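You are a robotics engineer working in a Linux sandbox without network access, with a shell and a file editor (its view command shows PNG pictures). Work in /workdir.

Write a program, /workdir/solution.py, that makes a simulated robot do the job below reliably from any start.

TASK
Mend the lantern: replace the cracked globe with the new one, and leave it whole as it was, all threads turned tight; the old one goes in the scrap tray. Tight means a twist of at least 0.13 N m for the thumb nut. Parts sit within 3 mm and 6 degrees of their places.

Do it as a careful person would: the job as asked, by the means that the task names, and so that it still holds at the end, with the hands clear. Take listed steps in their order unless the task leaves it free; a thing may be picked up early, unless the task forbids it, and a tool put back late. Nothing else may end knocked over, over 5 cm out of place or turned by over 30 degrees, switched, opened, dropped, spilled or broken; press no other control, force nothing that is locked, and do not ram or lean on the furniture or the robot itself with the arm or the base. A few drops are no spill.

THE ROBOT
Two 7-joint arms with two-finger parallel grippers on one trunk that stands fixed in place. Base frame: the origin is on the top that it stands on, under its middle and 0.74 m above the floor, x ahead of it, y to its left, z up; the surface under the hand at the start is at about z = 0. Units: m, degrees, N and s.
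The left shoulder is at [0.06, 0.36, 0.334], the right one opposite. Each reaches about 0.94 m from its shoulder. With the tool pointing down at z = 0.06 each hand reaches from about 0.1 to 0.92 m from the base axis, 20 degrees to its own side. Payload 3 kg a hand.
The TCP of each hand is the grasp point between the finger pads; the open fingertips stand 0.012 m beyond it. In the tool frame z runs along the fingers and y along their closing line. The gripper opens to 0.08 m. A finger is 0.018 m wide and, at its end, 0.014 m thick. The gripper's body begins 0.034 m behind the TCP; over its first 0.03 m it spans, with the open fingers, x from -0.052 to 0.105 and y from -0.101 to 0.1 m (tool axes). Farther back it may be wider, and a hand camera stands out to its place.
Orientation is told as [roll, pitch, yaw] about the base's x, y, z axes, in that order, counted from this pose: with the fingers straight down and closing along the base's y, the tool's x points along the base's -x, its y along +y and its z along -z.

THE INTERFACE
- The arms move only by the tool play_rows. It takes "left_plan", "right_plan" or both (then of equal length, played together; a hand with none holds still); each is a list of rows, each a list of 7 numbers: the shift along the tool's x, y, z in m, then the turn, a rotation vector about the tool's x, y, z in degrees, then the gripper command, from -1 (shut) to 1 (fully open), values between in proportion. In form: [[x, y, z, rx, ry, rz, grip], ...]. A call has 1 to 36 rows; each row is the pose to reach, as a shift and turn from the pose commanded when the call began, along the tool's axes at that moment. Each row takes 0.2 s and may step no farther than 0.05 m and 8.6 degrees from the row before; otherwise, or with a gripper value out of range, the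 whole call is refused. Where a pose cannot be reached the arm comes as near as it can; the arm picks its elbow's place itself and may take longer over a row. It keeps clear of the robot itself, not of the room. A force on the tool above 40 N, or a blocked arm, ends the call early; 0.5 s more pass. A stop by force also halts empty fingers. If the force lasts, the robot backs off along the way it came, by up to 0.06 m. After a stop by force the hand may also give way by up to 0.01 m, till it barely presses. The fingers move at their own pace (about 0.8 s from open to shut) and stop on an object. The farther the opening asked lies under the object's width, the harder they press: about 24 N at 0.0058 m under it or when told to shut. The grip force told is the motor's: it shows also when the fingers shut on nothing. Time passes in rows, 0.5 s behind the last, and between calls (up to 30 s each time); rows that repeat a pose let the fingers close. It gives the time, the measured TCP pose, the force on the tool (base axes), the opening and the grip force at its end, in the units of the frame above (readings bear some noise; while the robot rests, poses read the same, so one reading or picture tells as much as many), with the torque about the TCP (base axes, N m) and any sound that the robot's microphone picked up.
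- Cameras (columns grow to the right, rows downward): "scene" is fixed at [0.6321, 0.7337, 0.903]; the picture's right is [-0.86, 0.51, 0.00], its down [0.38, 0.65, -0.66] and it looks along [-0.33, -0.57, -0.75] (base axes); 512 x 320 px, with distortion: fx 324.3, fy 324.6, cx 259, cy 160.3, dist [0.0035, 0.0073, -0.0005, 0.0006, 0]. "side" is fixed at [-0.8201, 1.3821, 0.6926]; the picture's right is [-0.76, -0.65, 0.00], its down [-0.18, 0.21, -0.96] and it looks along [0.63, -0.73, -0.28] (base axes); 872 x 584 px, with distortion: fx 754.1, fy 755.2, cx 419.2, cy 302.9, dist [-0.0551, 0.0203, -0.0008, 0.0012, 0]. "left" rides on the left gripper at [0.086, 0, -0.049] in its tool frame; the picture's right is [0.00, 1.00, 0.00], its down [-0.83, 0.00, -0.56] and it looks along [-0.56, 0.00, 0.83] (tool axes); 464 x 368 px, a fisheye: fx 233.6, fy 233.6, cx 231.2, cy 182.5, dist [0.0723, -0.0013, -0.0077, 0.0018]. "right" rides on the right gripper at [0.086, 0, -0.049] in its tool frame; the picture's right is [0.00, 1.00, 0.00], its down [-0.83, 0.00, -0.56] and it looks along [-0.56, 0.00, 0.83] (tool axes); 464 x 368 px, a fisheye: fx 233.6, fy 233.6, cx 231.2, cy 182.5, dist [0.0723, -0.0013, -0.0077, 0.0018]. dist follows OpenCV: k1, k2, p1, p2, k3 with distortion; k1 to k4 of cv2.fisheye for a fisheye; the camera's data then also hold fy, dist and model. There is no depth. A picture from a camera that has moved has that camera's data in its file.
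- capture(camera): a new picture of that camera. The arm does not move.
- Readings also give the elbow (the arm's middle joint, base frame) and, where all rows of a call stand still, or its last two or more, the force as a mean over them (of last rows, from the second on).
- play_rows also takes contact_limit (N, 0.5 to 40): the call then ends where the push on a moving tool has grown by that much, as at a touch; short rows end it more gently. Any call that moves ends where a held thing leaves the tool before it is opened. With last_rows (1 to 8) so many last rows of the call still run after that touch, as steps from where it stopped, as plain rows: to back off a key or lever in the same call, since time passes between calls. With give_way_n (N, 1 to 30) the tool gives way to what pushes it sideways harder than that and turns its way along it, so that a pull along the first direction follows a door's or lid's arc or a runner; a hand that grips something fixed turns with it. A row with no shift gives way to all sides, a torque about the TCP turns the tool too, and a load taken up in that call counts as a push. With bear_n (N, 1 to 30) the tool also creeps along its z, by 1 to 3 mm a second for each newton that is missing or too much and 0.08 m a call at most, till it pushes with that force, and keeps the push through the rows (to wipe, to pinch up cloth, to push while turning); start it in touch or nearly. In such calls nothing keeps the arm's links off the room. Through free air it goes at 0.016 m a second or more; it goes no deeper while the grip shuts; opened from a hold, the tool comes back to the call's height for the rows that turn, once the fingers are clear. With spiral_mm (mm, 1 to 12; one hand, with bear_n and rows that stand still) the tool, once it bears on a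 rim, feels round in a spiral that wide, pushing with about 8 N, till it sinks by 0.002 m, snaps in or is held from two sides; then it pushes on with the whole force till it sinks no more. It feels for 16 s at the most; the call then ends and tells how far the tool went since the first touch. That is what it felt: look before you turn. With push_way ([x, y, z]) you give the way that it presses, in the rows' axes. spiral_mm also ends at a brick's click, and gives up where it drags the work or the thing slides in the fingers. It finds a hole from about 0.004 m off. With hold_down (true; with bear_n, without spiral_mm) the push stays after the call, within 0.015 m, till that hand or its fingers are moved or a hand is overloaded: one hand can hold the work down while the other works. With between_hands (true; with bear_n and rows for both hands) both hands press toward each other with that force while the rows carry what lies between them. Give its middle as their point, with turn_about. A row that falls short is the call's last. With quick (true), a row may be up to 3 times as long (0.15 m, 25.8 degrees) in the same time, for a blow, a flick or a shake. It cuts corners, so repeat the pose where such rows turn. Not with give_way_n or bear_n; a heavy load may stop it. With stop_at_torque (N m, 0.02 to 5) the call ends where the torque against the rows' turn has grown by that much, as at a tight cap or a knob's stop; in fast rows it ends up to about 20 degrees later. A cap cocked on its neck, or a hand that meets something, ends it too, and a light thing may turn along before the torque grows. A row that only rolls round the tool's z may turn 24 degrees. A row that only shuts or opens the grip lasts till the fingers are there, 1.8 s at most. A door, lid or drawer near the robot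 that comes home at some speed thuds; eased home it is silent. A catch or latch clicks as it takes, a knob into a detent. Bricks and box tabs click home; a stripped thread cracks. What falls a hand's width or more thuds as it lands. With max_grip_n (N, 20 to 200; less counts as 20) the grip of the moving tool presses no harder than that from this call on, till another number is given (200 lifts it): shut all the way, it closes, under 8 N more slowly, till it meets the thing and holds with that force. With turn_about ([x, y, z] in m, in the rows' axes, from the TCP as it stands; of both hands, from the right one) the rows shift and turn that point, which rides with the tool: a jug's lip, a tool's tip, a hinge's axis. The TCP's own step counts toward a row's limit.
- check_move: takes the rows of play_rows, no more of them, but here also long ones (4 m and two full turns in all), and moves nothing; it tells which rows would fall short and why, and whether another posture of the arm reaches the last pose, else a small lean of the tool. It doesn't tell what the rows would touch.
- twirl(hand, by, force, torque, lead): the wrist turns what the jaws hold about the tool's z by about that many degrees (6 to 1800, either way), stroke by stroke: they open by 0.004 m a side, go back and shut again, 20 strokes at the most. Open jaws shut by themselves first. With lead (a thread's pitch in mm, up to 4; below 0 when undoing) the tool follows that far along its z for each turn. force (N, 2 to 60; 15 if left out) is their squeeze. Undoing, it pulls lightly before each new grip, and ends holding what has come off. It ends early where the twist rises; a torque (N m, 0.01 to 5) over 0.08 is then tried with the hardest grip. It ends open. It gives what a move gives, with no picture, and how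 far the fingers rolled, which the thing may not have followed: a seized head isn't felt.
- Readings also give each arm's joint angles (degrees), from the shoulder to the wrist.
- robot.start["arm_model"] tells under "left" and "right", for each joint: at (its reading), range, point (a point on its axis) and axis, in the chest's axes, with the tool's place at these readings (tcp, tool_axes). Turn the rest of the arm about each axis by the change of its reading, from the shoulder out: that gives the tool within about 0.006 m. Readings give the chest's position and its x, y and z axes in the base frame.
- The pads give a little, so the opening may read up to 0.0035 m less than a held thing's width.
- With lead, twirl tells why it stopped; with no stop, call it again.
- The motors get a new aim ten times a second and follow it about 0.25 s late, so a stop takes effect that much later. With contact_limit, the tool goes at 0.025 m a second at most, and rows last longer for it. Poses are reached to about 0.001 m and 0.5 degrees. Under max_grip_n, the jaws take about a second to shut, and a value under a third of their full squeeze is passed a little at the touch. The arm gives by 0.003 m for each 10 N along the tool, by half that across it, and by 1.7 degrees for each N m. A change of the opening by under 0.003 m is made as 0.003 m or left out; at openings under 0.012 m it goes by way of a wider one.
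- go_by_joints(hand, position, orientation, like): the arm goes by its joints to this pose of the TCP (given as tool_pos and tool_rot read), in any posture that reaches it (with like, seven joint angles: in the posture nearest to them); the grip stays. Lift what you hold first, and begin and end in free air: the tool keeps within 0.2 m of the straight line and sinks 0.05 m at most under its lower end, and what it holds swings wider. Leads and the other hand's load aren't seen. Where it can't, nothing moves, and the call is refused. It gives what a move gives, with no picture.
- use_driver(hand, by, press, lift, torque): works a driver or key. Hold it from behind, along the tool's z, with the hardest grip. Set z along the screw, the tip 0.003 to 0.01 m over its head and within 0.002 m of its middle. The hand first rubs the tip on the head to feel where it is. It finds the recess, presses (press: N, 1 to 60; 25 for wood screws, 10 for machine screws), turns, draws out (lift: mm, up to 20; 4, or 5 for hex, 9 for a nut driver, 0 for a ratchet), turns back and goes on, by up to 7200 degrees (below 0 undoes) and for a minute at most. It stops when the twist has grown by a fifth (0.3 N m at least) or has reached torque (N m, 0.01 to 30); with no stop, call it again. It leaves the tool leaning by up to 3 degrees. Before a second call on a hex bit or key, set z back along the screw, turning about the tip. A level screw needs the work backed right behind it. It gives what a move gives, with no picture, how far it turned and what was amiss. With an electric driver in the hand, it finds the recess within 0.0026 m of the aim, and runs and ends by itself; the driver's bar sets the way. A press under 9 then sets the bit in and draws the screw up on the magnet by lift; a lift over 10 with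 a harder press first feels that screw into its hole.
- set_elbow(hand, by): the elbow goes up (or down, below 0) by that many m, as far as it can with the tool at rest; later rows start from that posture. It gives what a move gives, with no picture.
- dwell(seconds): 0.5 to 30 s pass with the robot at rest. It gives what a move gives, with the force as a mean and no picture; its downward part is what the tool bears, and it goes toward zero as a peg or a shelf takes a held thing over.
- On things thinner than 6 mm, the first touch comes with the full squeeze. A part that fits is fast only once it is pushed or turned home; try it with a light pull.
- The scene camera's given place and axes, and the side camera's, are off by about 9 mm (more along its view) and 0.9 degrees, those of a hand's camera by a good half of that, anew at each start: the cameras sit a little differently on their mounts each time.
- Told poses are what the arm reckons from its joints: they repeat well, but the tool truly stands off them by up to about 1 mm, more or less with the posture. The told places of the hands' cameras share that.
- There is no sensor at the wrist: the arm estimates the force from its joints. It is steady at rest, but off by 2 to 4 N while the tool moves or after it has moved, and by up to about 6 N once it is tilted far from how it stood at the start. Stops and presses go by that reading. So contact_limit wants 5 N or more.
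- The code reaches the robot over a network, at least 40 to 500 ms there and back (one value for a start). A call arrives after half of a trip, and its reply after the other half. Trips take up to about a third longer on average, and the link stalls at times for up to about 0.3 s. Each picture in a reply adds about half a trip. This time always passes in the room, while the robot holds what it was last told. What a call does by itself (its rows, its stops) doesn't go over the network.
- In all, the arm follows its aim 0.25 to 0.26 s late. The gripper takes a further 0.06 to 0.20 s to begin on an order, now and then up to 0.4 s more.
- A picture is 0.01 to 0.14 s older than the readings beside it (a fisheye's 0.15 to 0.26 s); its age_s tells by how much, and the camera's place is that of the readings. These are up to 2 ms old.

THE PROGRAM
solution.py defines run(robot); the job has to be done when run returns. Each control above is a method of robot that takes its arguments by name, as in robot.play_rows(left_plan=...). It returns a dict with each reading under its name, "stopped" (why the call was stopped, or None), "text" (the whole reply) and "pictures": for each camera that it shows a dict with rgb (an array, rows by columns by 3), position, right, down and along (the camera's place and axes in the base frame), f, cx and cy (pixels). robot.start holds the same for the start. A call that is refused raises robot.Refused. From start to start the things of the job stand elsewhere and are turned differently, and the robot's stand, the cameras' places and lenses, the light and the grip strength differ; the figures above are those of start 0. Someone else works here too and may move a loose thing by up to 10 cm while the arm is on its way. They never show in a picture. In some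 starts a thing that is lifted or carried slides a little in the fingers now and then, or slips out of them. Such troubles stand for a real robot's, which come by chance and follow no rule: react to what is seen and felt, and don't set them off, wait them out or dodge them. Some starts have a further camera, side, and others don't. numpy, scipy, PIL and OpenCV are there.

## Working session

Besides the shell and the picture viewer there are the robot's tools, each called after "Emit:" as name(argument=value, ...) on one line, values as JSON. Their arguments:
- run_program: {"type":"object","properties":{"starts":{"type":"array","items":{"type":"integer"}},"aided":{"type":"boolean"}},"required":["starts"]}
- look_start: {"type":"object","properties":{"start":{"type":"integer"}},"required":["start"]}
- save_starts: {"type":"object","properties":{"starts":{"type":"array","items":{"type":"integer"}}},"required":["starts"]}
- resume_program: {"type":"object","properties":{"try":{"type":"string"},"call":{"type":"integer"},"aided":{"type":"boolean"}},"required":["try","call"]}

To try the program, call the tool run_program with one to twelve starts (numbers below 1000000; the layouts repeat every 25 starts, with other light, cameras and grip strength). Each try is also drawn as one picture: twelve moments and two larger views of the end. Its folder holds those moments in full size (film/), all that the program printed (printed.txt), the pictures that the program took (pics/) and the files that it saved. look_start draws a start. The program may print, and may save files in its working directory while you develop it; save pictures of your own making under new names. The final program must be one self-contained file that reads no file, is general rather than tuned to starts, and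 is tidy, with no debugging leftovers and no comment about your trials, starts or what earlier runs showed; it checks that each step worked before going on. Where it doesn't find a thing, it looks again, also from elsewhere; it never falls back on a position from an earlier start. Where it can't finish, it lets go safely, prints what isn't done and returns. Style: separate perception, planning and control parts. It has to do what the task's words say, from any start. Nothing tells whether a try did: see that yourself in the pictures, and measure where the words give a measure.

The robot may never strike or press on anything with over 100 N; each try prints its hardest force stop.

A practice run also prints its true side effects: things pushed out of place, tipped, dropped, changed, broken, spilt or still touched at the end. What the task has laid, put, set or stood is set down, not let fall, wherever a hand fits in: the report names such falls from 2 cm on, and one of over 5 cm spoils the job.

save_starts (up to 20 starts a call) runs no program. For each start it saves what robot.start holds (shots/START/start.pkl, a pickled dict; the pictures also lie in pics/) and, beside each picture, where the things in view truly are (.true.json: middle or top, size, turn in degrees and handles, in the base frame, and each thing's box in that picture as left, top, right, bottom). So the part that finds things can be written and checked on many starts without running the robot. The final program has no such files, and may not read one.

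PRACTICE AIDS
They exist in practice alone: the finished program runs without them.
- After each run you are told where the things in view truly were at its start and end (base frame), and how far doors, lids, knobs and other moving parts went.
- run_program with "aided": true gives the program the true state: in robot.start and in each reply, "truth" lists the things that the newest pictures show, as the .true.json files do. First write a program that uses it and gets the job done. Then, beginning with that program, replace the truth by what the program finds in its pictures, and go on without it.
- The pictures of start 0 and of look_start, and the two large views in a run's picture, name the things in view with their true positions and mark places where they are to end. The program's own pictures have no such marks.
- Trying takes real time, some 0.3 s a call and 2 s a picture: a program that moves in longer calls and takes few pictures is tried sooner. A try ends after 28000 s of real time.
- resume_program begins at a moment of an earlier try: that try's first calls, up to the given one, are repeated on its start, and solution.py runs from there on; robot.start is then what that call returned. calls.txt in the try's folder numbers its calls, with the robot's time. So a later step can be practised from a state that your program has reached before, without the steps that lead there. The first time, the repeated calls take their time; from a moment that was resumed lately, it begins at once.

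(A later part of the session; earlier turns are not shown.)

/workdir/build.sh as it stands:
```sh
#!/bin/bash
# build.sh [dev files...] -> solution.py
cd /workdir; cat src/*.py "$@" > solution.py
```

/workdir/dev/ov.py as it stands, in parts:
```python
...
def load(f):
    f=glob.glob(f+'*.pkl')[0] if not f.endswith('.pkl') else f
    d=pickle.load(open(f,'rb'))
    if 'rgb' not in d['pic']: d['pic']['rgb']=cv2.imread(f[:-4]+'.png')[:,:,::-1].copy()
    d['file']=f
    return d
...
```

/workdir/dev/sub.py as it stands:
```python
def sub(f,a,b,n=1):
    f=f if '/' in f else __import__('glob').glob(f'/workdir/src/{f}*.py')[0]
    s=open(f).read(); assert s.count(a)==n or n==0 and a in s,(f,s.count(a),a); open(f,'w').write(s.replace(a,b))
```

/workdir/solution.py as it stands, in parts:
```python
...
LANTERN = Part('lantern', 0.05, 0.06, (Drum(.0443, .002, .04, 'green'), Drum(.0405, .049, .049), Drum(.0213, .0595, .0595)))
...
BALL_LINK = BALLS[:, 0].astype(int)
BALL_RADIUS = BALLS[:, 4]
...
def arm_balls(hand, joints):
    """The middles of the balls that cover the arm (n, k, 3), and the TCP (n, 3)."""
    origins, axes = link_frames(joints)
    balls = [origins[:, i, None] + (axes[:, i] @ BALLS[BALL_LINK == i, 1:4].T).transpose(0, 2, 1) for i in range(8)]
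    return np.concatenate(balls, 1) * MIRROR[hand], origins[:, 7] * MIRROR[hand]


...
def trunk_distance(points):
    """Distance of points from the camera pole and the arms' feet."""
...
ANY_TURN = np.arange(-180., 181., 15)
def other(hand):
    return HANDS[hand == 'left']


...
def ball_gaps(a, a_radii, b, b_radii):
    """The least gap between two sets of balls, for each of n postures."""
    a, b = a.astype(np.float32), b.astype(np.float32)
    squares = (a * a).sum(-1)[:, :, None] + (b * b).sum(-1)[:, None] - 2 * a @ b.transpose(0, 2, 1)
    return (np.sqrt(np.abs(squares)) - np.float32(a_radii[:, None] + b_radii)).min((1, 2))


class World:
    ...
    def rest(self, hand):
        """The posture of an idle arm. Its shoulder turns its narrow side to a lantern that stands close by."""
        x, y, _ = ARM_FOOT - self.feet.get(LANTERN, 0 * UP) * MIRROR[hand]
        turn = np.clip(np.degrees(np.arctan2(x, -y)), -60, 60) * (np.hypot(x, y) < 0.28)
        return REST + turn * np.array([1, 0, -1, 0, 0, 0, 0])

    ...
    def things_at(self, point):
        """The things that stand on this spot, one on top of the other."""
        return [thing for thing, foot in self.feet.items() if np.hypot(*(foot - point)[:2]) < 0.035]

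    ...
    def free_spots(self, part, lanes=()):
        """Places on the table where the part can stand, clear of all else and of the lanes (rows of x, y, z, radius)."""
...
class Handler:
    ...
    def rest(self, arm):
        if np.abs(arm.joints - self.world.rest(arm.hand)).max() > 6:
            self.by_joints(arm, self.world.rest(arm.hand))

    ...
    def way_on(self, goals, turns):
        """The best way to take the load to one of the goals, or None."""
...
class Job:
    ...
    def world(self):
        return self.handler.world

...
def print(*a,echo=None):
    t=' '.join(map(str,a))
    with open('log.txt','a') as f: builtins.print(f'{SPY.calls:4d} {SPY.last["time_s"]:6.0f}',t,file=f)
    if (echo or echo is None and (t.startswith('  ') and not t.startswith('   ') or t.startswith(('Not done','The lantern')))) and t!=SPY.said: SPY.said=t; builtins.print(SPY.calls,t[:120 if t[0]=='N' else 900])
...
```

```bash
cd /workdir; ./build.sh; python3 - <<'E'
from solution import *
j=np.array([27.0, 55.6, 61.8, 122.4, -69.9, 51.0, -181.5])
b,t=arm_balls('right',j); b=b[0]
d=trunk_distance(b)-BALL_RADIUS
for i in np.argsort(d)[:12]: print(i,BALL_LINK[i],b[i].round(3),BALL_RADIUS[i],d[i].round(4))
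l=arm_balls('left',np.array([-88.6, 10.8, -1.5, 99.2, 0.1, 115.8, -0.3]))[0]
print(ball_gaps(b[None,4:],BALL_RADIUS[4:],l,BALL_RADIUS))
E
cat src/51_handler.py
```

```text
0 0 [ 0.06  -0.36   0.164] 0.065 -0.065
1 0 [ 0.06  -0.36   0.224] 0.062 -0.008
42 7 [0.11  0.23  0.143] 0.034 0.0131
41 7 [0.11  0.23  0.117] 0.034 0.0131
43 7 [-0.001  0.241  0.108] 0.024 0.0179
40 7 [0.085 0.205 0.143] 0.034 0.0306
39 7 [0.085 0.205 0.117] 0.034 0.0306
49 7 [0.103 0.224 0.073] 0.016 0.0351
44 7 [0.024 0.215 0.132] 0.018 0.039
30 6 [0.059 0.18  0.185] 0.05 0.0391
24 4 [0.059 0.06  0.26 ] 0.054 0.0423
48 7 [0.093 0.213 0.051] 0.013 0.0456
[0.04168009]
# Views of the table for the right hand, mirrored for the left: the camera's place, the hand's heading.
SURVEY = (((0.38, -0.45, 0.56), 180.), ((0.60, -0.28, 0.56), 90.), ((0.32, -0.12, 0.56), 150.), ((0.28, 0.10, 0.54), 100.))
MEETING = np.array([0.42, 0., 0.42])    # where one hand passes a part to the other
AROUND = grid(0.132, 0.004)     # the shifts by which a thing may have been moved


@dataclass
class Load:
    """What a hand has hold of."""
    arm: Arm
    part: Part
    grasp: Grasp
    stack: dict     # the feet of the part and its riders, from the part's foot
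    places: list    # where it came from, and where it was to go
    lost: bool = False

    def foot(self):
        """Where the part's foot is, if it has not slid."""
        return self.arm.point - grasp_point(0, self.arm.heading, self.grasp)

    def gone(self):
        """Whether the part has left the fingers, or that place of it where they held it."""
        width = self.grasp.width or self.part.width
        self.lost |= abs(self.arm.opening - width) > min(0.005, 0.7 * width) or 'left the tool' in str(self.arm.stopped)
        return self.lost


class Handler:
    """Looks at parts and moves them, and keeps track of where they are."""

    def __init__(self, robot):
        self.arms = {hand: Arm(robot, hand) for hand in HANDS}
        self.random = np.random.default_rng(0)
        unknown = np.all([np.linalg.norm(map_points() - ARM_FOOT * m, axis=-1) > 0.19 for m in MIRROR.values()], 0)
        self.world = World(TALL * unknown, unknown)
        self.sight = self.first_edges = self.first_bare = None
        self.load = None
        self.missing = []                                # things that are not known to be at their places
        self.turned = dict.fromkeys(WHOLE + (NEW_GLOBE,), 0.)
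        self.attempt, self.failed = None, []             # parts with their plans

    def planner(self, slack=1.):
        return Planner(self.world, self.random, slack, self.failed)

    def postures(self):
        return {hand: arm.joints for hand, arm in self.arms.items()}

    def present(self, arm, slack, world=None):
        """The arm as it stands, as the one way to go on from."""
        return Ways(world or self.world, arm.hand, slack, joints=arm.joints[None], point=arm.aim[0][None],
                    heading=np.array([arm.heading]), tilt=np.array([arm.tilt]))

    # Moves that keep clear of what is known

    def by_joints(self, arm, goal):
        route = self.planner().route(arm.hand, arm.joints, goal, idle=self.arms[other(arm.hand)].joints)
        if route is None:
            raise Trouble(f'there is no way for the {arm.hand} arm')
        arm.go(route)

    def rest(self, arm):
        if np.abs(arm.joints - self.world.rest(arm.hand)).max() > 6:
            self.by_joints(arm, self.world.rest(arm.hand))

    def travel(self, arm, goal):
        """Put the other arm out of the way and take this one to a posture."""
        self.rest(self.arms[other(arm.hand)])
        self.by_joints(arm, goal)

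    def check_way(self, arm, point, turn=0., **check):
        if not len(self.present(arm, 0.02).follow(point[None], turn, **check)):
            raise Trouble(f'the way of the {arm.hand} hand is not free')

    def glide(self, arm, point, turn=0., step=0.03, **check):
        """Move the tool along a straight line. While a part is hemmed in, the hand feels its way down."""
        self.check_way(arm, point, turn, **check)
        if self.world.cramped and point[2] < arm.point[2] - 0.01 and not arm.feel(point, 0.005, 12):
            raise Trouble(f'the {arm.hand} hand met something')
        arm.move(point, turn, step)

    # Looking

    def picture_from(self, arm, points, headings, tilt):
        """A picture from one of these poses of the tool; None if the arm gets to none."""
        ways = self.planner().postures(arm.hand, points, headings, tilt, 200)
        for joints in ways.best(3, np.abs(ways['joints'] - arm.joints).max(1) / 40)['joints']:
            try:
                self.travel(arm, joints)
                return arm.capture()
            except Trouble as trouble:
                print(f'  {trouble}')
        return None

    def look_round(self, scatter):
        """Views of the whole table, from about the usual places."""
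        pictures = {hand: [] for hand in HANDS}
        for hand in HANDS[::-1]:
            for place, heading in SURVEY:
                heading *= MIRROR[hand][1]
                place = place * MIRROR[hand] + self.random.uniform(-scatter, scatter, 3) * LEVEL
                point = place - tool_axes(heading, CAMERA_TILT) @ CAMERA
                picture = self.picture_from(self.arms[hand], [point], [heading], CAMERA_TILT)
                pictures[hand] += [picture] if picture else []
        if not (self.sight or all(pictures.values())):
            raise Trouble('the hands cannot look over the table')
        self.sight = self.sight or Sight(pictures)
        return [self.sight.view(hand, picture) for hand, some in pictures.items() for picture in some]

    def survey(self):
        """Find the lantern, the tray and the new globe, and map all else."""
        for arm in self.arms.values():
            arm.move(np.append(arm.point[:2], 0.48))
        views = []
        for scatter in (0., 0.08, 0.15):
            views += self.look_round(scatter)
            top, feet = table_top(views), {}
            for stack in ({part: part.seat * UP for part in WHOLE}, {TRAY: 0 * UP}, {NEW_GLOBE: 0 * UP}):
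                shift = self.sight.search(views, stack, top, feet.items())
                if shift is None:
                    print(f'  the {next(iter(stack)).name} is not to be seen')
                    break
                feet |= shifted(stack, shift)
            else:
                self.world = World(clutter_heights(views, top, feet), top).changed(feet)
                self.first_edges, self.first_bare = edge_density(views, feet.items()), bare_share(views, feet)
                return
        raise Trouble('not all things of the job are to be seen')

    def look(self, arm):
        return self.sight.view(arm.hand, arm.capture(), arm.opening)

    def look_down(self, place):
        """Views of a place from above, from two sides. There are fewer where no hand gets there."""
        views, headings = [], np.arange(0., 360., 30)
        for aside, height in ((0., 0.26), (0.1, 0.3), (0.15, 0.4)):
            for arm in sorted(self.arms.values(), key=lambda arm: np.linalg.norm(arm.point - place)):
                while len(views) < 2:
                    picture = self.picture_from(arm, place * LEVEL + height * UP + aside * level(headings), headings, 0.)
                    if picture is None:
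                        break
                    views.append(self.sight.view(arm.hand, picture))
                    headings = headings[np.abs(wrapped(headings - arm.heading)) > 80]
        return views

    def locate(self, view, thing, whole=True):
        """Correct the place of a thing and of all on the same spot. Gives those that the view does not show."""
        if thing in self.world.lying:
            return [] if self.confirm([view], thing, self.world.feet[thing], 0.012) else [thing]
        spot = self.world.stack(thing)
        stack = {part: foot for part, foot in spot.items() if part not in self.world.lying}
        shift = self.sight.find([view], stack, AROUND, self.world.others(spot))
        if shift is None:
            return [part for part in stack if not part.fit][:1] or list(stack)
        self.world.feet |= shifted(spot, shift * LEVEL)
        top = max(stack, key=lambda part: stack[part][2] + part.height * (part is not ROD))
        return [top] if whole and top.fit and len(stack) > 1 and not self.sight.shows(view, shifted(stack, shift), top) else []

    def check_place(self, arm, thing, whole=True):
        """See that a thing is about where it should be, and correct its place."""
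        before = self.world.feet[thing]
        self.missing = self.locate(self.look(arm), thing, whole)
        if self.missing:
            raise Trouble(f'the {self.missing[0].name} is not to be seen')
        if np.linalg.norm(self.world.feet[thing] - before) > 0.02:
            raise Trouble(f'the {thing.name} has been moved')

    # Finding what is missing

    def poses(self, views, part, places, grain):
        """How the part may rest at these places of the table, or on what is near them, the likeliest first."""
        feet, others = self.world.feet, self.world.others(self.missing + [part])
        bare, free, fall, found = [view.without(others) for view in views], places[apart(places, others)], FALLS[part], []
        for looks, lean in ((part, 0), (fall.looks, fall.lean)):
            found += self.sight.find_fallen(bare, looks, free, lean, grain)
        base = {REFLECTOR: OLD_GLOBE, HOOD: None}.get(part, LANTERN)
        if base and base not in self.world.lying and np.linalg.norm(places - feet[base] * LEVEL, axis=1).min(initial=1) < 0.03:
            seat = feet[base] + (part.seat - base.seat) * UP
            reach, askew = (0.003, 25) if part is NUT else (0.021, 10)
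            places = np.concatenate([seat + grid(reach, 0.003) + rise * UP for rise in (0, 0.004, 0.008)])
            for lean in (0, askew):
                found += self.sight.find_fallen(views, part, places, lean, grain)
        least = RESTS[part] if grain == 'fine' else 0.2
        return [pose for score, pose in sorted(found, key=lambda entry: -entry[0]) if score > least]

    def confirm(self, views, part, place, reach=0.045):
        """Note how the part rests, if these close views show it so near the place."""
        world = self.world
        poses = views and self.poses(views, part, place * LEVEL + grid(reach, 0.003), 'fine')
        if not poses:
            return False
        place, (heading, lean) = poses[0][:3], poses[0][3:]
        world.lying.pop(part, None)
        if place[2] > 0.03:
            world.feet[part] = place + (part.fit.height - part.height / 2) * np.sin(np.radians(lean)) * level(heading)
        else:
            world.feet[part] = place * LEVEL + TRAY_FLOOR * UP * (TRAY in world.things_at(place))
        if lean > (8 if part is NUT else 5) or part is not NUT and LANTERN in world.things_at(place):
            world.lying[part] = heading, FALLS[part].lean
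        return True

    def trace(self, views, thing):
        """Search the views for a thing, and take a closer look where it seems to be. Tells whether it is there."""
        world, seen = self.world, []
        if not thing.fit:
            stack = shifted(world.stack(thing), -world.feet[thing])
            shift = self.sight.search(views, stack, world.open, world.others(stack))
            world.feet |= {} if shift is None else shifted(stack, shift)
            return shift is not None
        if thing is GUARD:    # from afar its wires only show as edges where there were none
            news = (edge_density(views, world.others(self.missing)) - self.first_edges) * world.open
            places = map_points().reshape(-1, 3)[np.argsort(-news, axis=None)]
        else:
            places = [pose[:3] for pose in self.poses(views, thing, covered(views, world.open, self.first_bare), 'coarse')]
        for place in places:
            if len(seen) < 3 and all(np.linalg.norm((place - before)[:2]) > 2 * thing.radius for before in seen):
                seen.append(place)
                if self.confirm(self.look_down(place), thing, place):
                    return True
        return False

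    def seek(self):
        """Look for the first thing that is missing: from above its last place, then all over the table."""
        thing, place = self.missing[0], self.world.feet[self.missing[0]]
        views, stack = self.look_down(place), self.world.stack(thing)
        stacked = LANTERN in stack or TRAY in stack or (thing is OLD_GLOBE and REFLECTOR in stack)
        if views and stacked and thing not in self.world.lying and not self.locate(views[0], thing):
            self.missing = [part for part in self.missing if part not in stack]
        elif (thing.fit and self.confirm(views, thing, place)
              or any(self.trace(self.look_round(scatter), thing) for scatter in (0., 0.1))):
            self.missing.remove(thing)
        else:
            raise Trouble(f'the {thing.name} is nowhere to be seen')

    # Taking

    def close_in(self, arm, entry, thing, grasp, rise=0.):
        """Go to a posture over a thing, down to where the hand looks at it, and correct its place.

        The grasp is that of a part whose foot is so far above the thing's.
        """
        self.travel(arm, entry)
        if arm.point[2] > look_point(self.world.feet[thing] + rise * UP, arm.heading, grasp)[2] + 0.03:
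            self.check_place(arm, thing, whole=False)
            self.glide(arm, look_point(self.world.feet[thing] + rise * UP, arm.heading, grasp), skip=self.world.stack(thing))
        self.check_place(arm, thing)

    def approach(self, part, plan):
        """Bring the open fingers round the part. Gives the arm."""
        arm, grasp, feet = self.arms[plan.hand], plan.grasp, self.world.feet
        there, lie, turn = self.world.stack(part), self.world.lying.get(part), 0.
        self.attempt = part, plan
        self.close_in(arm, plan.entry, part, grasp)
        if grasp.put:
            heading, lean = self.world.lying.get(part, (0, 0))
            turn = (heading - lie[0] + 90) % 180 - 90 if lean == 90 else wrapped(heading - lie[0]) * (lean < 180)
            if lean != lie[1] or abs(turn) > 20:
                raise Trouble(f'the {part.name} lies otherwise than it seemed')
        point, above = (place(feet[part], arm.heading + turn, grasp) for place in (grasp_point, look_point))
        self.check_way(arm, point, turn, skip=there)
        arm.open_to(grasp.ajar)
        arm.move(point + (1 if self.world.cramped else 0.7) * (above - point), turn)
        if not (arm.feel(point, 0.005, 12) or np.linalg.norm(arm.point - point) < 0.003):
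            raise Trouble(f'the fingers met something on their way to the {part.name}')
        arm.settle(point)
        return arm

    def take(self, part, plan):
        """Take hold of a part. If the fingers stop on something wider, it has to be looked at anew."""
        arm, world = self.approach(part, plan), self.world
        foot, riders = world.feet[part], world.riders(part)
        try:
            arm.shut_on(part, plan.grasp, len(riders) > 1)
        except Trouble:
            self.missing = [part] if arm.opening > part.width else []
            raise
        self.load = Load(arm, part, plan.grasp, {thing: world.feet.pop(thing) - foot for thing in riders}, [foot])
        for thing in self.load.stack:
            world.lying.pop(thing, None)

    def way_on(self, goals, turns):
        """The best way to take the load to one of the goals, or None."""
        load = self.load
        world = self.world.changed(shifted(load.stack, load.foot()))
        for slack in (*SLACKS, 0.1) if len(goals) else ():
            ways = Planner(world, self.random, slack).carry_ways(self.present(load.arm, slack, world), load.part, load.grasp,
                                                                 np.array(goals), np.array(turns), 500)
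            if len(ways):
                return ways.best(1, ways['effort']).first()
        return None

    def check_load(self):
        if self.load.gone():
            raise Trouble(f'the {self.load.part.name} has slipped out of the fingers')

    def draw_off(self, point):
        """Lift the load off the rod, and see at first that the lantern stays behind."""
        arm, part = self.load.arm, self.load.part
        start = arm.aim[0]
        free = arm.feel(start + 0.014 * UP, 0.005, 12)
        self.check_load()
        if free and part is NUT:
            free = not self.sight.raised(self.look(arm).without([(NUT, self.load.foot())]), self.world.stack(LANTERN))
        if not free:
            arm.move(start, step=0.002)
            raise Trouble(f'the {part.name} does not come off')
        self.check_load()
        arm.move(point)

    # Placing

    def right_load(self):
        """See how the load sits in the fingers. If it has slid, allow for that. Tells whether it had."""
        load, arm = self.load, self.load.arm
        foot = load.foot()
        shift, lean = self.sight.hold(self.look(arm), shifted(load.stack, foot))
        if np.linalg.norm(shift * [1, 1, 1.5]) < 0.003 and abs(lean) < 3:
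            return False
        self.glide(arm, arm.aim[0] + 0.008 * UP, step=0.01, skip=self.world.things_at(foot))
        arm.tilt -= lean
        load.grasp = Grasp(arm.tilt, load.grasp.height - shift[2], load.grasp.short + shift @ level(arm.heading))
        return True

    def sink(self, goal, meeting):
        """Lower the load till it is borne, slowly where it meets the lantern or its goal. Gives the gap that is left."""
        arm, rise = self.load.arm, self.load.grasp.height
        long_way = [(meeting - 0.012, 0.002, 12), (goal[2] + 0.004, 0.005, 12)] * int(meeting > goal[2] + 0.016)
        for height, step, limit in ((max(meeting, goal[2] + 0.004), 0.005, 12), *long_way, (goal[2] - 0.006, 0.0008, 8)):
            if height + rise < arm.aim[0][2] - 0.0005:
                arrived = arm.feel(np.append(arm.aim[0][:2], height + rise), step, limit)
                self.check_load()
                if not arrived:
                    return self.load.foot()[2] - goal[2]
        self.load.lost = True
        raise Trouble(f'nothing bears the {self.load.part.name}')

    def lower(self, goal, beneath):
        """Set the load on its goal. Where it stops short, see whether it has slid, or else feel for the hole."""
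        load, arm, gaps = self.load, self.load.arm, [1.]
        fits = any(thing is not TRAY for thing in beneath)
        meeting = load.part.meets + 0.004 if LANTERN in beneath else goal[2] + 0.012 * fits
        moved = fits
        for _ in range(6):
            if moved:
                point = grasp_point(np.append(goal[:2], load.foot()[2]), arm.heading, load.grasp)
                self.glide(arm, point, step=0.005, skip=beneath)
                arm.settle(point)
            gaps.append(self.sink(goal, meeting))
            if gaps[-1] < 0.003 or not fits and gaps[-2] - 0.002 < gaps[-1] < 0.025:
                return
            moved = fits and self.right_load()
            if fits and not moved and load.foot()[2] < meeting:
                arm.seek_hole()
        raise Trouble(f'the {load.part.name} does not go down')

    def leave(self, arm, part, grasp):
        """Let go of a part, see that it stands where it should, and go up."""
        there = self.world.stack(part)
        arm.set_grip(grasp.ajar)
        self.glide(arm, look_point(self.world.feet[part], arm.heading, grasp), skip=there)
        arm.open_to(OPEN)
        if part not in self.missing:
            self.check_place(arm, part)
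        self.glide(arm, entry_point(arm.aim[0]), skip=there)

    def carry(self, way):
        """Take the load to its goal, set it there and let go. A part that was tipped has to be looked for anew."""
        load, goal, stops = self.load, way['goal'], way['stops']
        tipped, beneath = load.grasp.put, self.world.things_at(goal)
        load.places.append(goal)
        if LANTERN in self.world.things_at(load.foot()):
            self.draw_off(stops[1, :3])
            stops = stops[2:]
        load.grasp = load.grasp.put or load.grasp
        self.turned[load.part] += way['turn']
        load.arm.move_through(stops)
        self.lower(goal, beneath)
        self.world.feet |= shifted(load.stack, goal)
        self.world.cramped.pop(load.part, None)
        self.load, self.missing = None, [load.part] if tipped else []
        self.leave(load.arm, load.part, load.grasp)

    def move_part(self, part, grasps, goals, turns=ANY_TURN, slacks=SLACKS):
        """Take a part to one of the goals. Tells whether there was a way.

        Each hand has its own small error, so the one that is to fit a part first looks for itself at what it goes on.
        """
        plan = first_plan(self.planner(slack).transfer(part, grasps, goals, self.postures(), turns) for slack in slacks)
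        if plan is None:
            return False
        arm, feet, goal = self.arms[plan.hand], self.world.feet, plan.goal
        for base in [thing for thing in self.world.things_at(goal) if thing not in (TRAY, part)][:1]:
            self.attempt = part, plan
            self.close_in(arm, plan.exit, base, plan.grasp, goal[2] - feet[base][2])
            self.glide(arm, entry_point(arm.aim[0]), skip=self.world.stack(base))
            goal, goals = np.append(feet[base][:2], goal[2]), []
        self.take(part, plan)
        way = self.way_on([goal], turns) or self.way_on([goal, *goals], ANY_TURN)
        if way is None:
            raise Trouble(f'there is no way on for the {part.name}')
        self.carry(way)
        return True

    def pass_on(self):
        """Hold the load out sideways, and let the other hand take it by the far end, with the fingers crossed."""
        load, planner = self.load, self.planner()
        giver, taker, top = load.arm, self.arms[other(load.arm.hand)], load.part.loose[0]
        heading = 90 * MIRROR[giver.hand][1]
        along = tool_axes(heading, 92.)[:, 2]
        meet = MEETING + (load.grasp.height + top.height - load.part.height) * along
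        offer = planner.postures(giver.hand, [MEETING], [heading], 92, 300)
        ready = planner.postures(taker.hand, [meet + 0.09 * along], [-heading], 88, 300)
        offer, ready = (ways.best(1, np.abs(ways['joints'] - REST).max(1) / 100)['joints'][0] for ways in (offer, ready))
        self.travel(giver, offer + np.eye(7)[6] * (90 if offer[6] < -45 else -90))
        self.check_load()
        self.by_joints(taker, ready)
        meet += giver.point - MEETING
        taker.move(meet + 0.04 * along)
        taker.feel(meet, 0.005, 12)
        taker.shut_on(load.part, top)
        self.load = replace(load, arm=taker, grasp=top)
        giver.set_grip(load.grasp.ajar)
        giver.move(giver.aim[0] - 0.09 * along, step=0.01)
        giver.open_to(OPEN)
        self.rest(giver)
        self.check_load()

    def turn_over(self, part, grasp):
        """Lift a part that lies upside down, and bring it into the other hand the right way up. Tells whether there was a way."""
        plan = first_plan(self.planner(slack).taking(part, grasp) for slack in SLACKS)
        if plan is None:
            return False
        self.take(part, plan)
        arm = self.load.arm
        arm.move(entry_point(arm.aim[0]))
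        try:
            self.pass_on()
        except Trouble:
            if self.load.arm is arm and not self.load.gone():
                self.arms[other(arm.hand)].open_to(OPEN)
                self.travel(arm, plan.entry)
            raise
        return True

    # After a trouble

    def put_away(self):
        """Set the load down where it came from, or else on any free spot."""
        self.rest(self.arms[other(self.load.arm.hand)])
        origin = self.load.places[0]
        back = [origin] * (LANTERN not in self.world.things_at(origin))
        way = self.way_on(back, ANY_TURN) or self.way_on(self.world.free_spots(self.load.part), ANY_TURN)
        if way is None:
            raise Trouble(f'there is no way to put the {self.load.part.name} down')
        self.carry(way)

    def set_down(self):
        """Let the fingers come to rest. Lower whatever is still between them, on the spot, till it touches."""
        arm = self.load.arm
        with suppress(Trouble):
            arm.play([arm.aim] * 3)
            if arm.pressing:
                arm.feel(arm.aim[0] - (self.load.foot()[2] + 0.006) * UP, 0.002, 8)

    def recover(self):
        """Account for a load that has slipped out or has not left its place, and get empty hands into free air."""
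        load = self.load
        if load and load.gone():
            self.set_down()
        elif self.attempt:
            self.failed.append(self.attempt)
        if load and (load.gone() or np.linalg.norm(load.foot() - load.places[0]) < 0.003):
            under = [place for place in load.places if np.linalg.norm((load.foot() - place) * LEVEL) < 0.035]
            self.world.feet |= shifted(load.stack, under[0] if under else load.foot() * LEVEL)
            self.load, self.missing = None, list(load.stack)
        opening, self.attempt = self.attempt[1].grasp.ajar if self.attempt else OPEN, None
        for arm in () if self.load else self.arms.values():
            with suppress(Trouble):
                arm.withdraw(opening)

    def finish(self):
        """Set down what is still held, and take the hands out of the way."""
        if self.load:
            self.load.lost = True
            self.recover()
        for arm in self.arms.values():
            with suppress(Trouble):
                self.rest(arm)
```

```bash
cd /workdir; cat src/52_thread.py src/60_job.py
```

```text
OFF_THREAD = THREAD + 240   # so far from its seat the nut is surely free
TIGHT, FIRM = 0.13, 0.06    # N m: the twist that is asked for, and the least that stands out from the noise
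FIRM_SUM = 0.9              # N m: what the firm readings of a tight nut have to add up to
REGRIP = NUT.width + 0.016  # the opening between two strokes


class Thread:
    """Turns the thumb nut stroke by stroke, and counts how far it is from its seat."""

    def __init__(self, handler):
        self.handler = handler
        self.undone, self.tight = 0., True
        self.arm = self.swing = self.first = self.slack = None
        self.places = []    # where the lantern stood each time that a hand came to the nut

    def foot(self):
        """Where the nut's foot is on the rod."""
        return self.handler.world.feet[LANTERN] + (NUT.seat + LEAD * np.clip(self.undone, 0, THREAD)) * UP

    def approach(self):
        """Bring the fingers round the nut, and find the headings between which the hand can roll there."""
        handler = self.handler
        plan = first_plan(handler.planner(slack).taking(NUT, NUT.fit, swing=True) for slack in SLACKS)
        if plan is None:
            raise Trouble('there is no way to turn the thumb nut')
        self.arm = arm = handler.approach(NUT, plan)
        for self.slack in SLACKS:
            ways, there = handler.present(arm, self.slack), handler.world.stack(NUT)
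            self.swing = [arm.heading + ways.free_turn(sense, skip=there) for sense in (-1, 1)]
            if self.span() >= LEAST_SWING * self.slack:
                break
        else:
            raise Trouble('there is no room to turn the thumb nut')
        self.first = arm.heading
        arm.set_grip(REGRIP)
        self.places.append(handler.world.feet[LANTERN])

    def span(self):
        return self.swing[1] - self.swing[0]

    def heading(self):
        """The hand's heading, counted as in the swing."""
        return self.first + wrapped(self.arm.heading - self.first)

    def leave(self):
        self.arm.roll(self.first - self.heading())
        self.handler.leave(self.arm, NUT, NUT.fit)

    def wind_up(self, turn):
        """Bring the open fingers to a heading from which they can make this turn, and centre them on the nut.

        The arm's posture creeps from stroke to stroke. Once that has used up half of its room, the hand comes anew.
        The lantern creeps toward the side on which the hand is off centre, so the hand aims a little against its drift.
        """
        ways, there = self.handler.present(self.arm, self.slack / 2), self.handler.world.stack(NUT)
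        if not all(len(ways.follow(ways['point'], end - self.heading(), skip=there)) for end in self.swing):
            self.leave()
            self.approach()
        arm = self.arm
        if not self.swing[0] - 2 <= self.heading() + turn <= self.swing[1] + 2:
            arm.roll(self.swing[int(turn < 0)] - self.heading())
        self.handler.check_place(arm, NUT, whole=False)
        drift = (self.foot() - self.places[-1]) * LEVEL
        point = grasp_point(self.foot() - np.clip(0.2 * drift, -0.002, 0.002), 0., NUT.fit)
        arm.play(arm.line(point))
        arm.settle(point)
        if np.linalg.norm(arm.point - point) > 0.004:
            raise Trouble(f'the {arm.hand} hand does not get round the thumb nut')

    def stroke(self, turn, pressed=False):
        """Turn the nut, against the clock for turn > 0, and let go of it. Gives the twist that was left in the hand.

        A pressed stroke bears on the nut, so that the lantern stays put under a firm twist.
        """
        self.wind_up(turn)
        arm = self.arm
        arm.shut_on(NUT, NUT.fit)
        if pressed:
            arm.play(arm.line(arm.aim[0] - 0.003 * UP))
            arm.play(arm.line(arm.aim[0] - 0.001 * UP, turn))
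        else:
            if turn < 0:
                arm.play(arm.line(arm.aim[0] - 0.001 * UP))
            arm.roll(turn)
        twist = arm.torque[2]
        arm.set_grip(REGRIP)
        self.undone += turn
        self.handler.world.feet[NUT] = self.foot()
        return (arm.torque[2] - twist) * np.sign(turn)

    def undo(self):
        """Loosen the nut, and run it up till it lies free on the rod's end."""
        self.approach()
        self.tight, twists = False, []
        while len(twists) < 4 or (len(twists) < 12 and max(twists[-2:]) > 0.1):
            twists.append(self.stroke(20, pressed=True))
        while self.undone < OFF_THREAD:
            self.stroke(min(self.span(), OFF_THREAD - self.undone + 10))
        self.leave()

    def set_back(self):
        """If the lantern has crept too far, lift it by its nut just clear of the table, and put it back."""
        self.arm.roll(self.first - self.heading())
        self.wind_up(0)
        arm, world = self.arm, self.handler.world
        start, shift = arm.aim[0], world.way_back(self.places[0])
        if shift.any():
            print('set the lantern back')
            self.handler.check_way(arm, start + shift, skip=world.stack(NUT))
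            arm.shut_on(NUT, NUT.fit)
            arm.move_through([(*start + step, 0, 0) for step in (0.008 * UP, shift + 0.008 * UP, shift - 0.002 * UP)], 0.003)
            arm.set_grip(REGRIP)
            world.feet |= shifted(world.stack(LANTERN), shift)

    def tighten(self):
        """Run the nut down till shortly before its seat, then feel for the seat and tighten in short strokes.

        A single reading of the twist is rough, so several firm ones have to add up, and none counts before the seat is due.
        """
        self.approach()
        while self.undone > 100:
            self.stroke(-min(self.span(), self.undone - 90))
        twists = []
        while not self.tight:
            if self.undone < -720:
                raise Trouble('the thumb nut does not get tight')
            twists.append(self.stroke(-9 if twists else -18, pressed=True))
            if self.undone > 0 or max(twists[-3:]) <= FIRM:
                twists = []
            firm = [twist for twist in twists if twist > FIRM]
            self.tight = sum(firm) > FIRM_SUM and max(firm) > TIGHT
        print(f'  the last strokes took a twist of {np.mean(twists[-4:]):.2f} N m, the firmest {max(twists):.2f} N m')
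        self.set_back()
        self.leave()


# ---------------------------------------------------------------- the job

SYMMETRY = {GUARD: 90, HOOD: 30}    # turns that leave a part as it was
MOST_STEPS, MOST_TROUBLES = 70, 15


class Job:
    """The steps of the job. Each is chosen by where the parts are, so that a failed one is taken up again."""

    def __init__(self, robot):
        self.handler = Handler(robot)
        self.thread = Thread(self.handler)
        self.spots = None
        self.in_the_way = False    # whether the new globe has to go to another spot first

    @property
    def world(self):
        return self.handler.world

    def on_lantern(self, part):
        return part in self.world.stack(LANTERN)

    def seat(self, part):
        return self.thread.foot() if part is NUT else self.world.feet[LANTERN] + part.seat * UP

    def look_over(self):
        self.handler.survey()
        self.spots = self.handler.planner().share_out_table(self.handler.postures())
        place = self.world.feet[NEW_GLOBE]
        self.in_the_way = np.linalg.norm(self.spots.get(NEW_GLOBE, place) - place) > 0.001

    def make_room(self):
        self.park(NEW_GLOBE, NEW_GLOBE.loose)
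        self.in_the_way = False

    def no_way(self, part):
        """Give up on a part for now. Next time a hand may feel its way closer to what hems it in."""
        self.world.cramped[part] = min(self.world.cramped.get(part, 0) + 0.012, 0.036)
        raise Trouble(f'there is no way to move the {part.name}')

    def stage(self, part, grasps, goal):
        """Move a part to a spot from which it can be taken to the goal."""
        for slack in SLACKS:
            spots = self.handler.planner(slack).spots_in_reach(part, grasps, goal, self.world.free_spots(part))
            if self.handler.move_part(part, part.loose, spots):
                return
        self.no_way(part)

    def park(self, part, grasps):
        """Move a part to the spot that is kept for it, or else to any free one. Tells whether there was a way."""
        free = self.world.free_spots(part)
        kept = [spot for spot in free if part in self.spots and np.linalg.norm(spot - self.spots[part]) < 0.022]
        return self.handler.move_part(part, grasps, kept, slacks=SLACKS[:2]) or self.handler.move_part(part, grasps, free)

    def take_off(self, part):
        if part is NUT:
            self.thread.undone -= 720    # should it not come off, it is undone some more
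        if not self.park(part, [part.fit]):
            if self.on_lantern(NEW_GLOBE):
                raise Trouble(f'there is no way to take off the {part.name}')
            self.stage(NEW_GLOBE, [NEW_GLOBE.fit], self.seat(NEW_GLOBE))

    def shift(self, part):
        """Move a fallen part, as it lies, to where there is room to stand it up. Tells whether there was a way."""
        handler, fall, heading = self.handler, FALLS[part], self.world.lying[part][0]
        grasps = [grasp for grasp in fall.shifts if handler.planner(SLACKS[-1]).taking(part, grasp)]
        return any(handler.move_part(part, grasps, handler.planner().roomy_spots(part, fall.rights[0], heading + turn), [turn])
                   for turn in handler.random.permutation(ANY_TURN[1::3]) if grasps)

    def stand_up(self, part):
        """Set a part upright on the table. It has fallen over, or rests askew on the lantern or the cracked globe."""
        fall = FALLS[part]
        if self.on_lantern(part):
            self.take_off(part)
            return
        if self.world.feet[part][2] > 0.03:
            righted = self.park(part, ASKEW_GRASPS)
        elif fall.lean == 180:
            righted = self.handler.turn_over(part, *fall.rights) or self.shift(part)
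        else:
            righted = self.park(part, fall.rights) or self.shift(part)
        if not righted:
            self.no_way(part)

    def fit(self, part):
        if part is NUT:
            self.thread.undone = THREAD
        move, goal = self.handler.move_part, self.seat(part)
        turns = ANY_TURN[(ANY_TURN + self.handler.turned[part]) % SYMMETRY.get(part, 15) == 0]
        if part is REFLECTOR and OLD_GLOBE not in self.world.stack(part):
            top = self.world.feet[OLD_GLOBE] + (REFLECTOR.seat - OLD_GLOBE.seat) * UP
            if not move(part, part.loose, [top]):
                self.no_way(part)
        elif not (move(part, [part.fit], [goal], turns, SLACKS[:2]) or move(part, [part.fit], [goal])):
            self.stage(part, [part.fit], goal)

    def scrap(self):
        self.handler.missing = [TRAY]
        self.handler.seek()
        goal = self.world.feet[TRAY] + TRAY_FLOOR * UP
        if not self.handler.move_part(OLD_GLOBE, OLD_GLOBE.loose, [goal]):
            self.stage(OLD_GLOBE, OLD_GLOBE.loose, goal)

    def steps_left(self):
        """What is still to be done, in its order: each step in words and as a function."""
        handler, steps = self.handler, []
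        if self.spots is None:
            return [('find the things and mend the lantern', self.look_over)]
        if handler.load:
            return [(f'put down the {handler.load.part.name}', handler.put_away)]
        if handler.missing:
            steps.append((f'look for the {handler.missing[0].name}', handler.seek))
        steps += [(f'stand the {part.name} up', partial(self.stand_up, part)) for part in self.world.lying
                  if not (part is OLD_GLOBE and TRAY in self.world.stack(part) and self.on_lantern(REFLECTOR))]
        if self.in_the_way:
            steps.append(('move the new globe aside', self.make_room))
        old = self.on_lantern(OLD_GLOBE)
        if old and self.on_lantern(NUT) and self.thread.undone < OFF_THREAD:
            steps.append(('undo the thumb nut', self.thread.undo))
        steps += [(f'take off the {part.name}', partial(self.take_off, part))
                  for part in (NUT, HOOD, GUARD, OLD_GLOBE) if old and self.on_lantern(part)]
        for part in (NEW_GLOBE, REFLECTOR, OLD_GLOBE, GUARD, HOOD, NUT):
            if part is OLD_GLOBE and TRAY not in self.world.stack(part):
                steps.append(('put the cracked globe in the tray', self.scrap))
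            if part is not OLD_GLOBE and (old or not self.on_lantern(part)):
                steps.append((f'put on the {part.name}', partial(self.fit, part)))
        if old or not self.thread.tight:
            steps.append(('tighten the thumb nut', self.thread.tighten))
        return steps

    def run(self):
        troubles = 0
        for _ in range(MOST_STEPS):
            steps = self.steps_left()
            if not steps or troubles >= MOST_TROUBLES:
                break
            words, step = steps[0]
            print(words)
            try:
                step()
            except Exception as trouble:    # whatever went wrong, the hands have to be made safe
                print(f'  {trouble}')
                troubles += 3 if step == self.handler.seek else 1    # a search in vain has already looked everywhere twice
                self.handler.recover()
        left = [words for words, _ in self.steps_left()]
        self.handler.finish()
        print('Not done: ' + '; '.join(left) if left else 'The lantern is mended.')


def run(robot):
    Job(robot).run()
```

```bash
cd /workdir/dev; python3 - <<'E'
from sub import sub
sub('51','''        """Set the load down where it came from, or else on any free spot."""
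        self.rest(self.arms[other(self.load.arm.hand)])
        origin = self.load.places[0]
        back = [origin] * (LANTERN not in self.world.things_at(origin))
        way = self.way_on(back, ANY_TURN) or self.way_on(self.world.free_spots(self.load.part), ANY_TURN)
''','''        """Set the load down where it came from, or else on a free spot away from those that have been tried."""
        self.rest(self.arms[other(self.load.arm.hand)])
        (origin, *tried), spots = self.load.places, self.world.free_spots(self.load.part)
        back = [origin] * (LANTERN not in self.world.things_at(origin))
        fresh = [spot for spot in spots if all(np.linalg.norm(spot - place) > 0.05 for place in tried)]
        way = self.way_on(back, ANY_TURN) or self.way_on(fresh, ANY_TURN)
''')
E
cd ..; ./build.sh; awk 'length>130' src/*.py; python3 -c "import solution"; python3 -m pyflakes solution.py 2>&1 | head; cp solution.py old/solution_ctx12_a.py; cp -r src old/src_ctx12
```

```text
python3.13: No module named pyflakes
```

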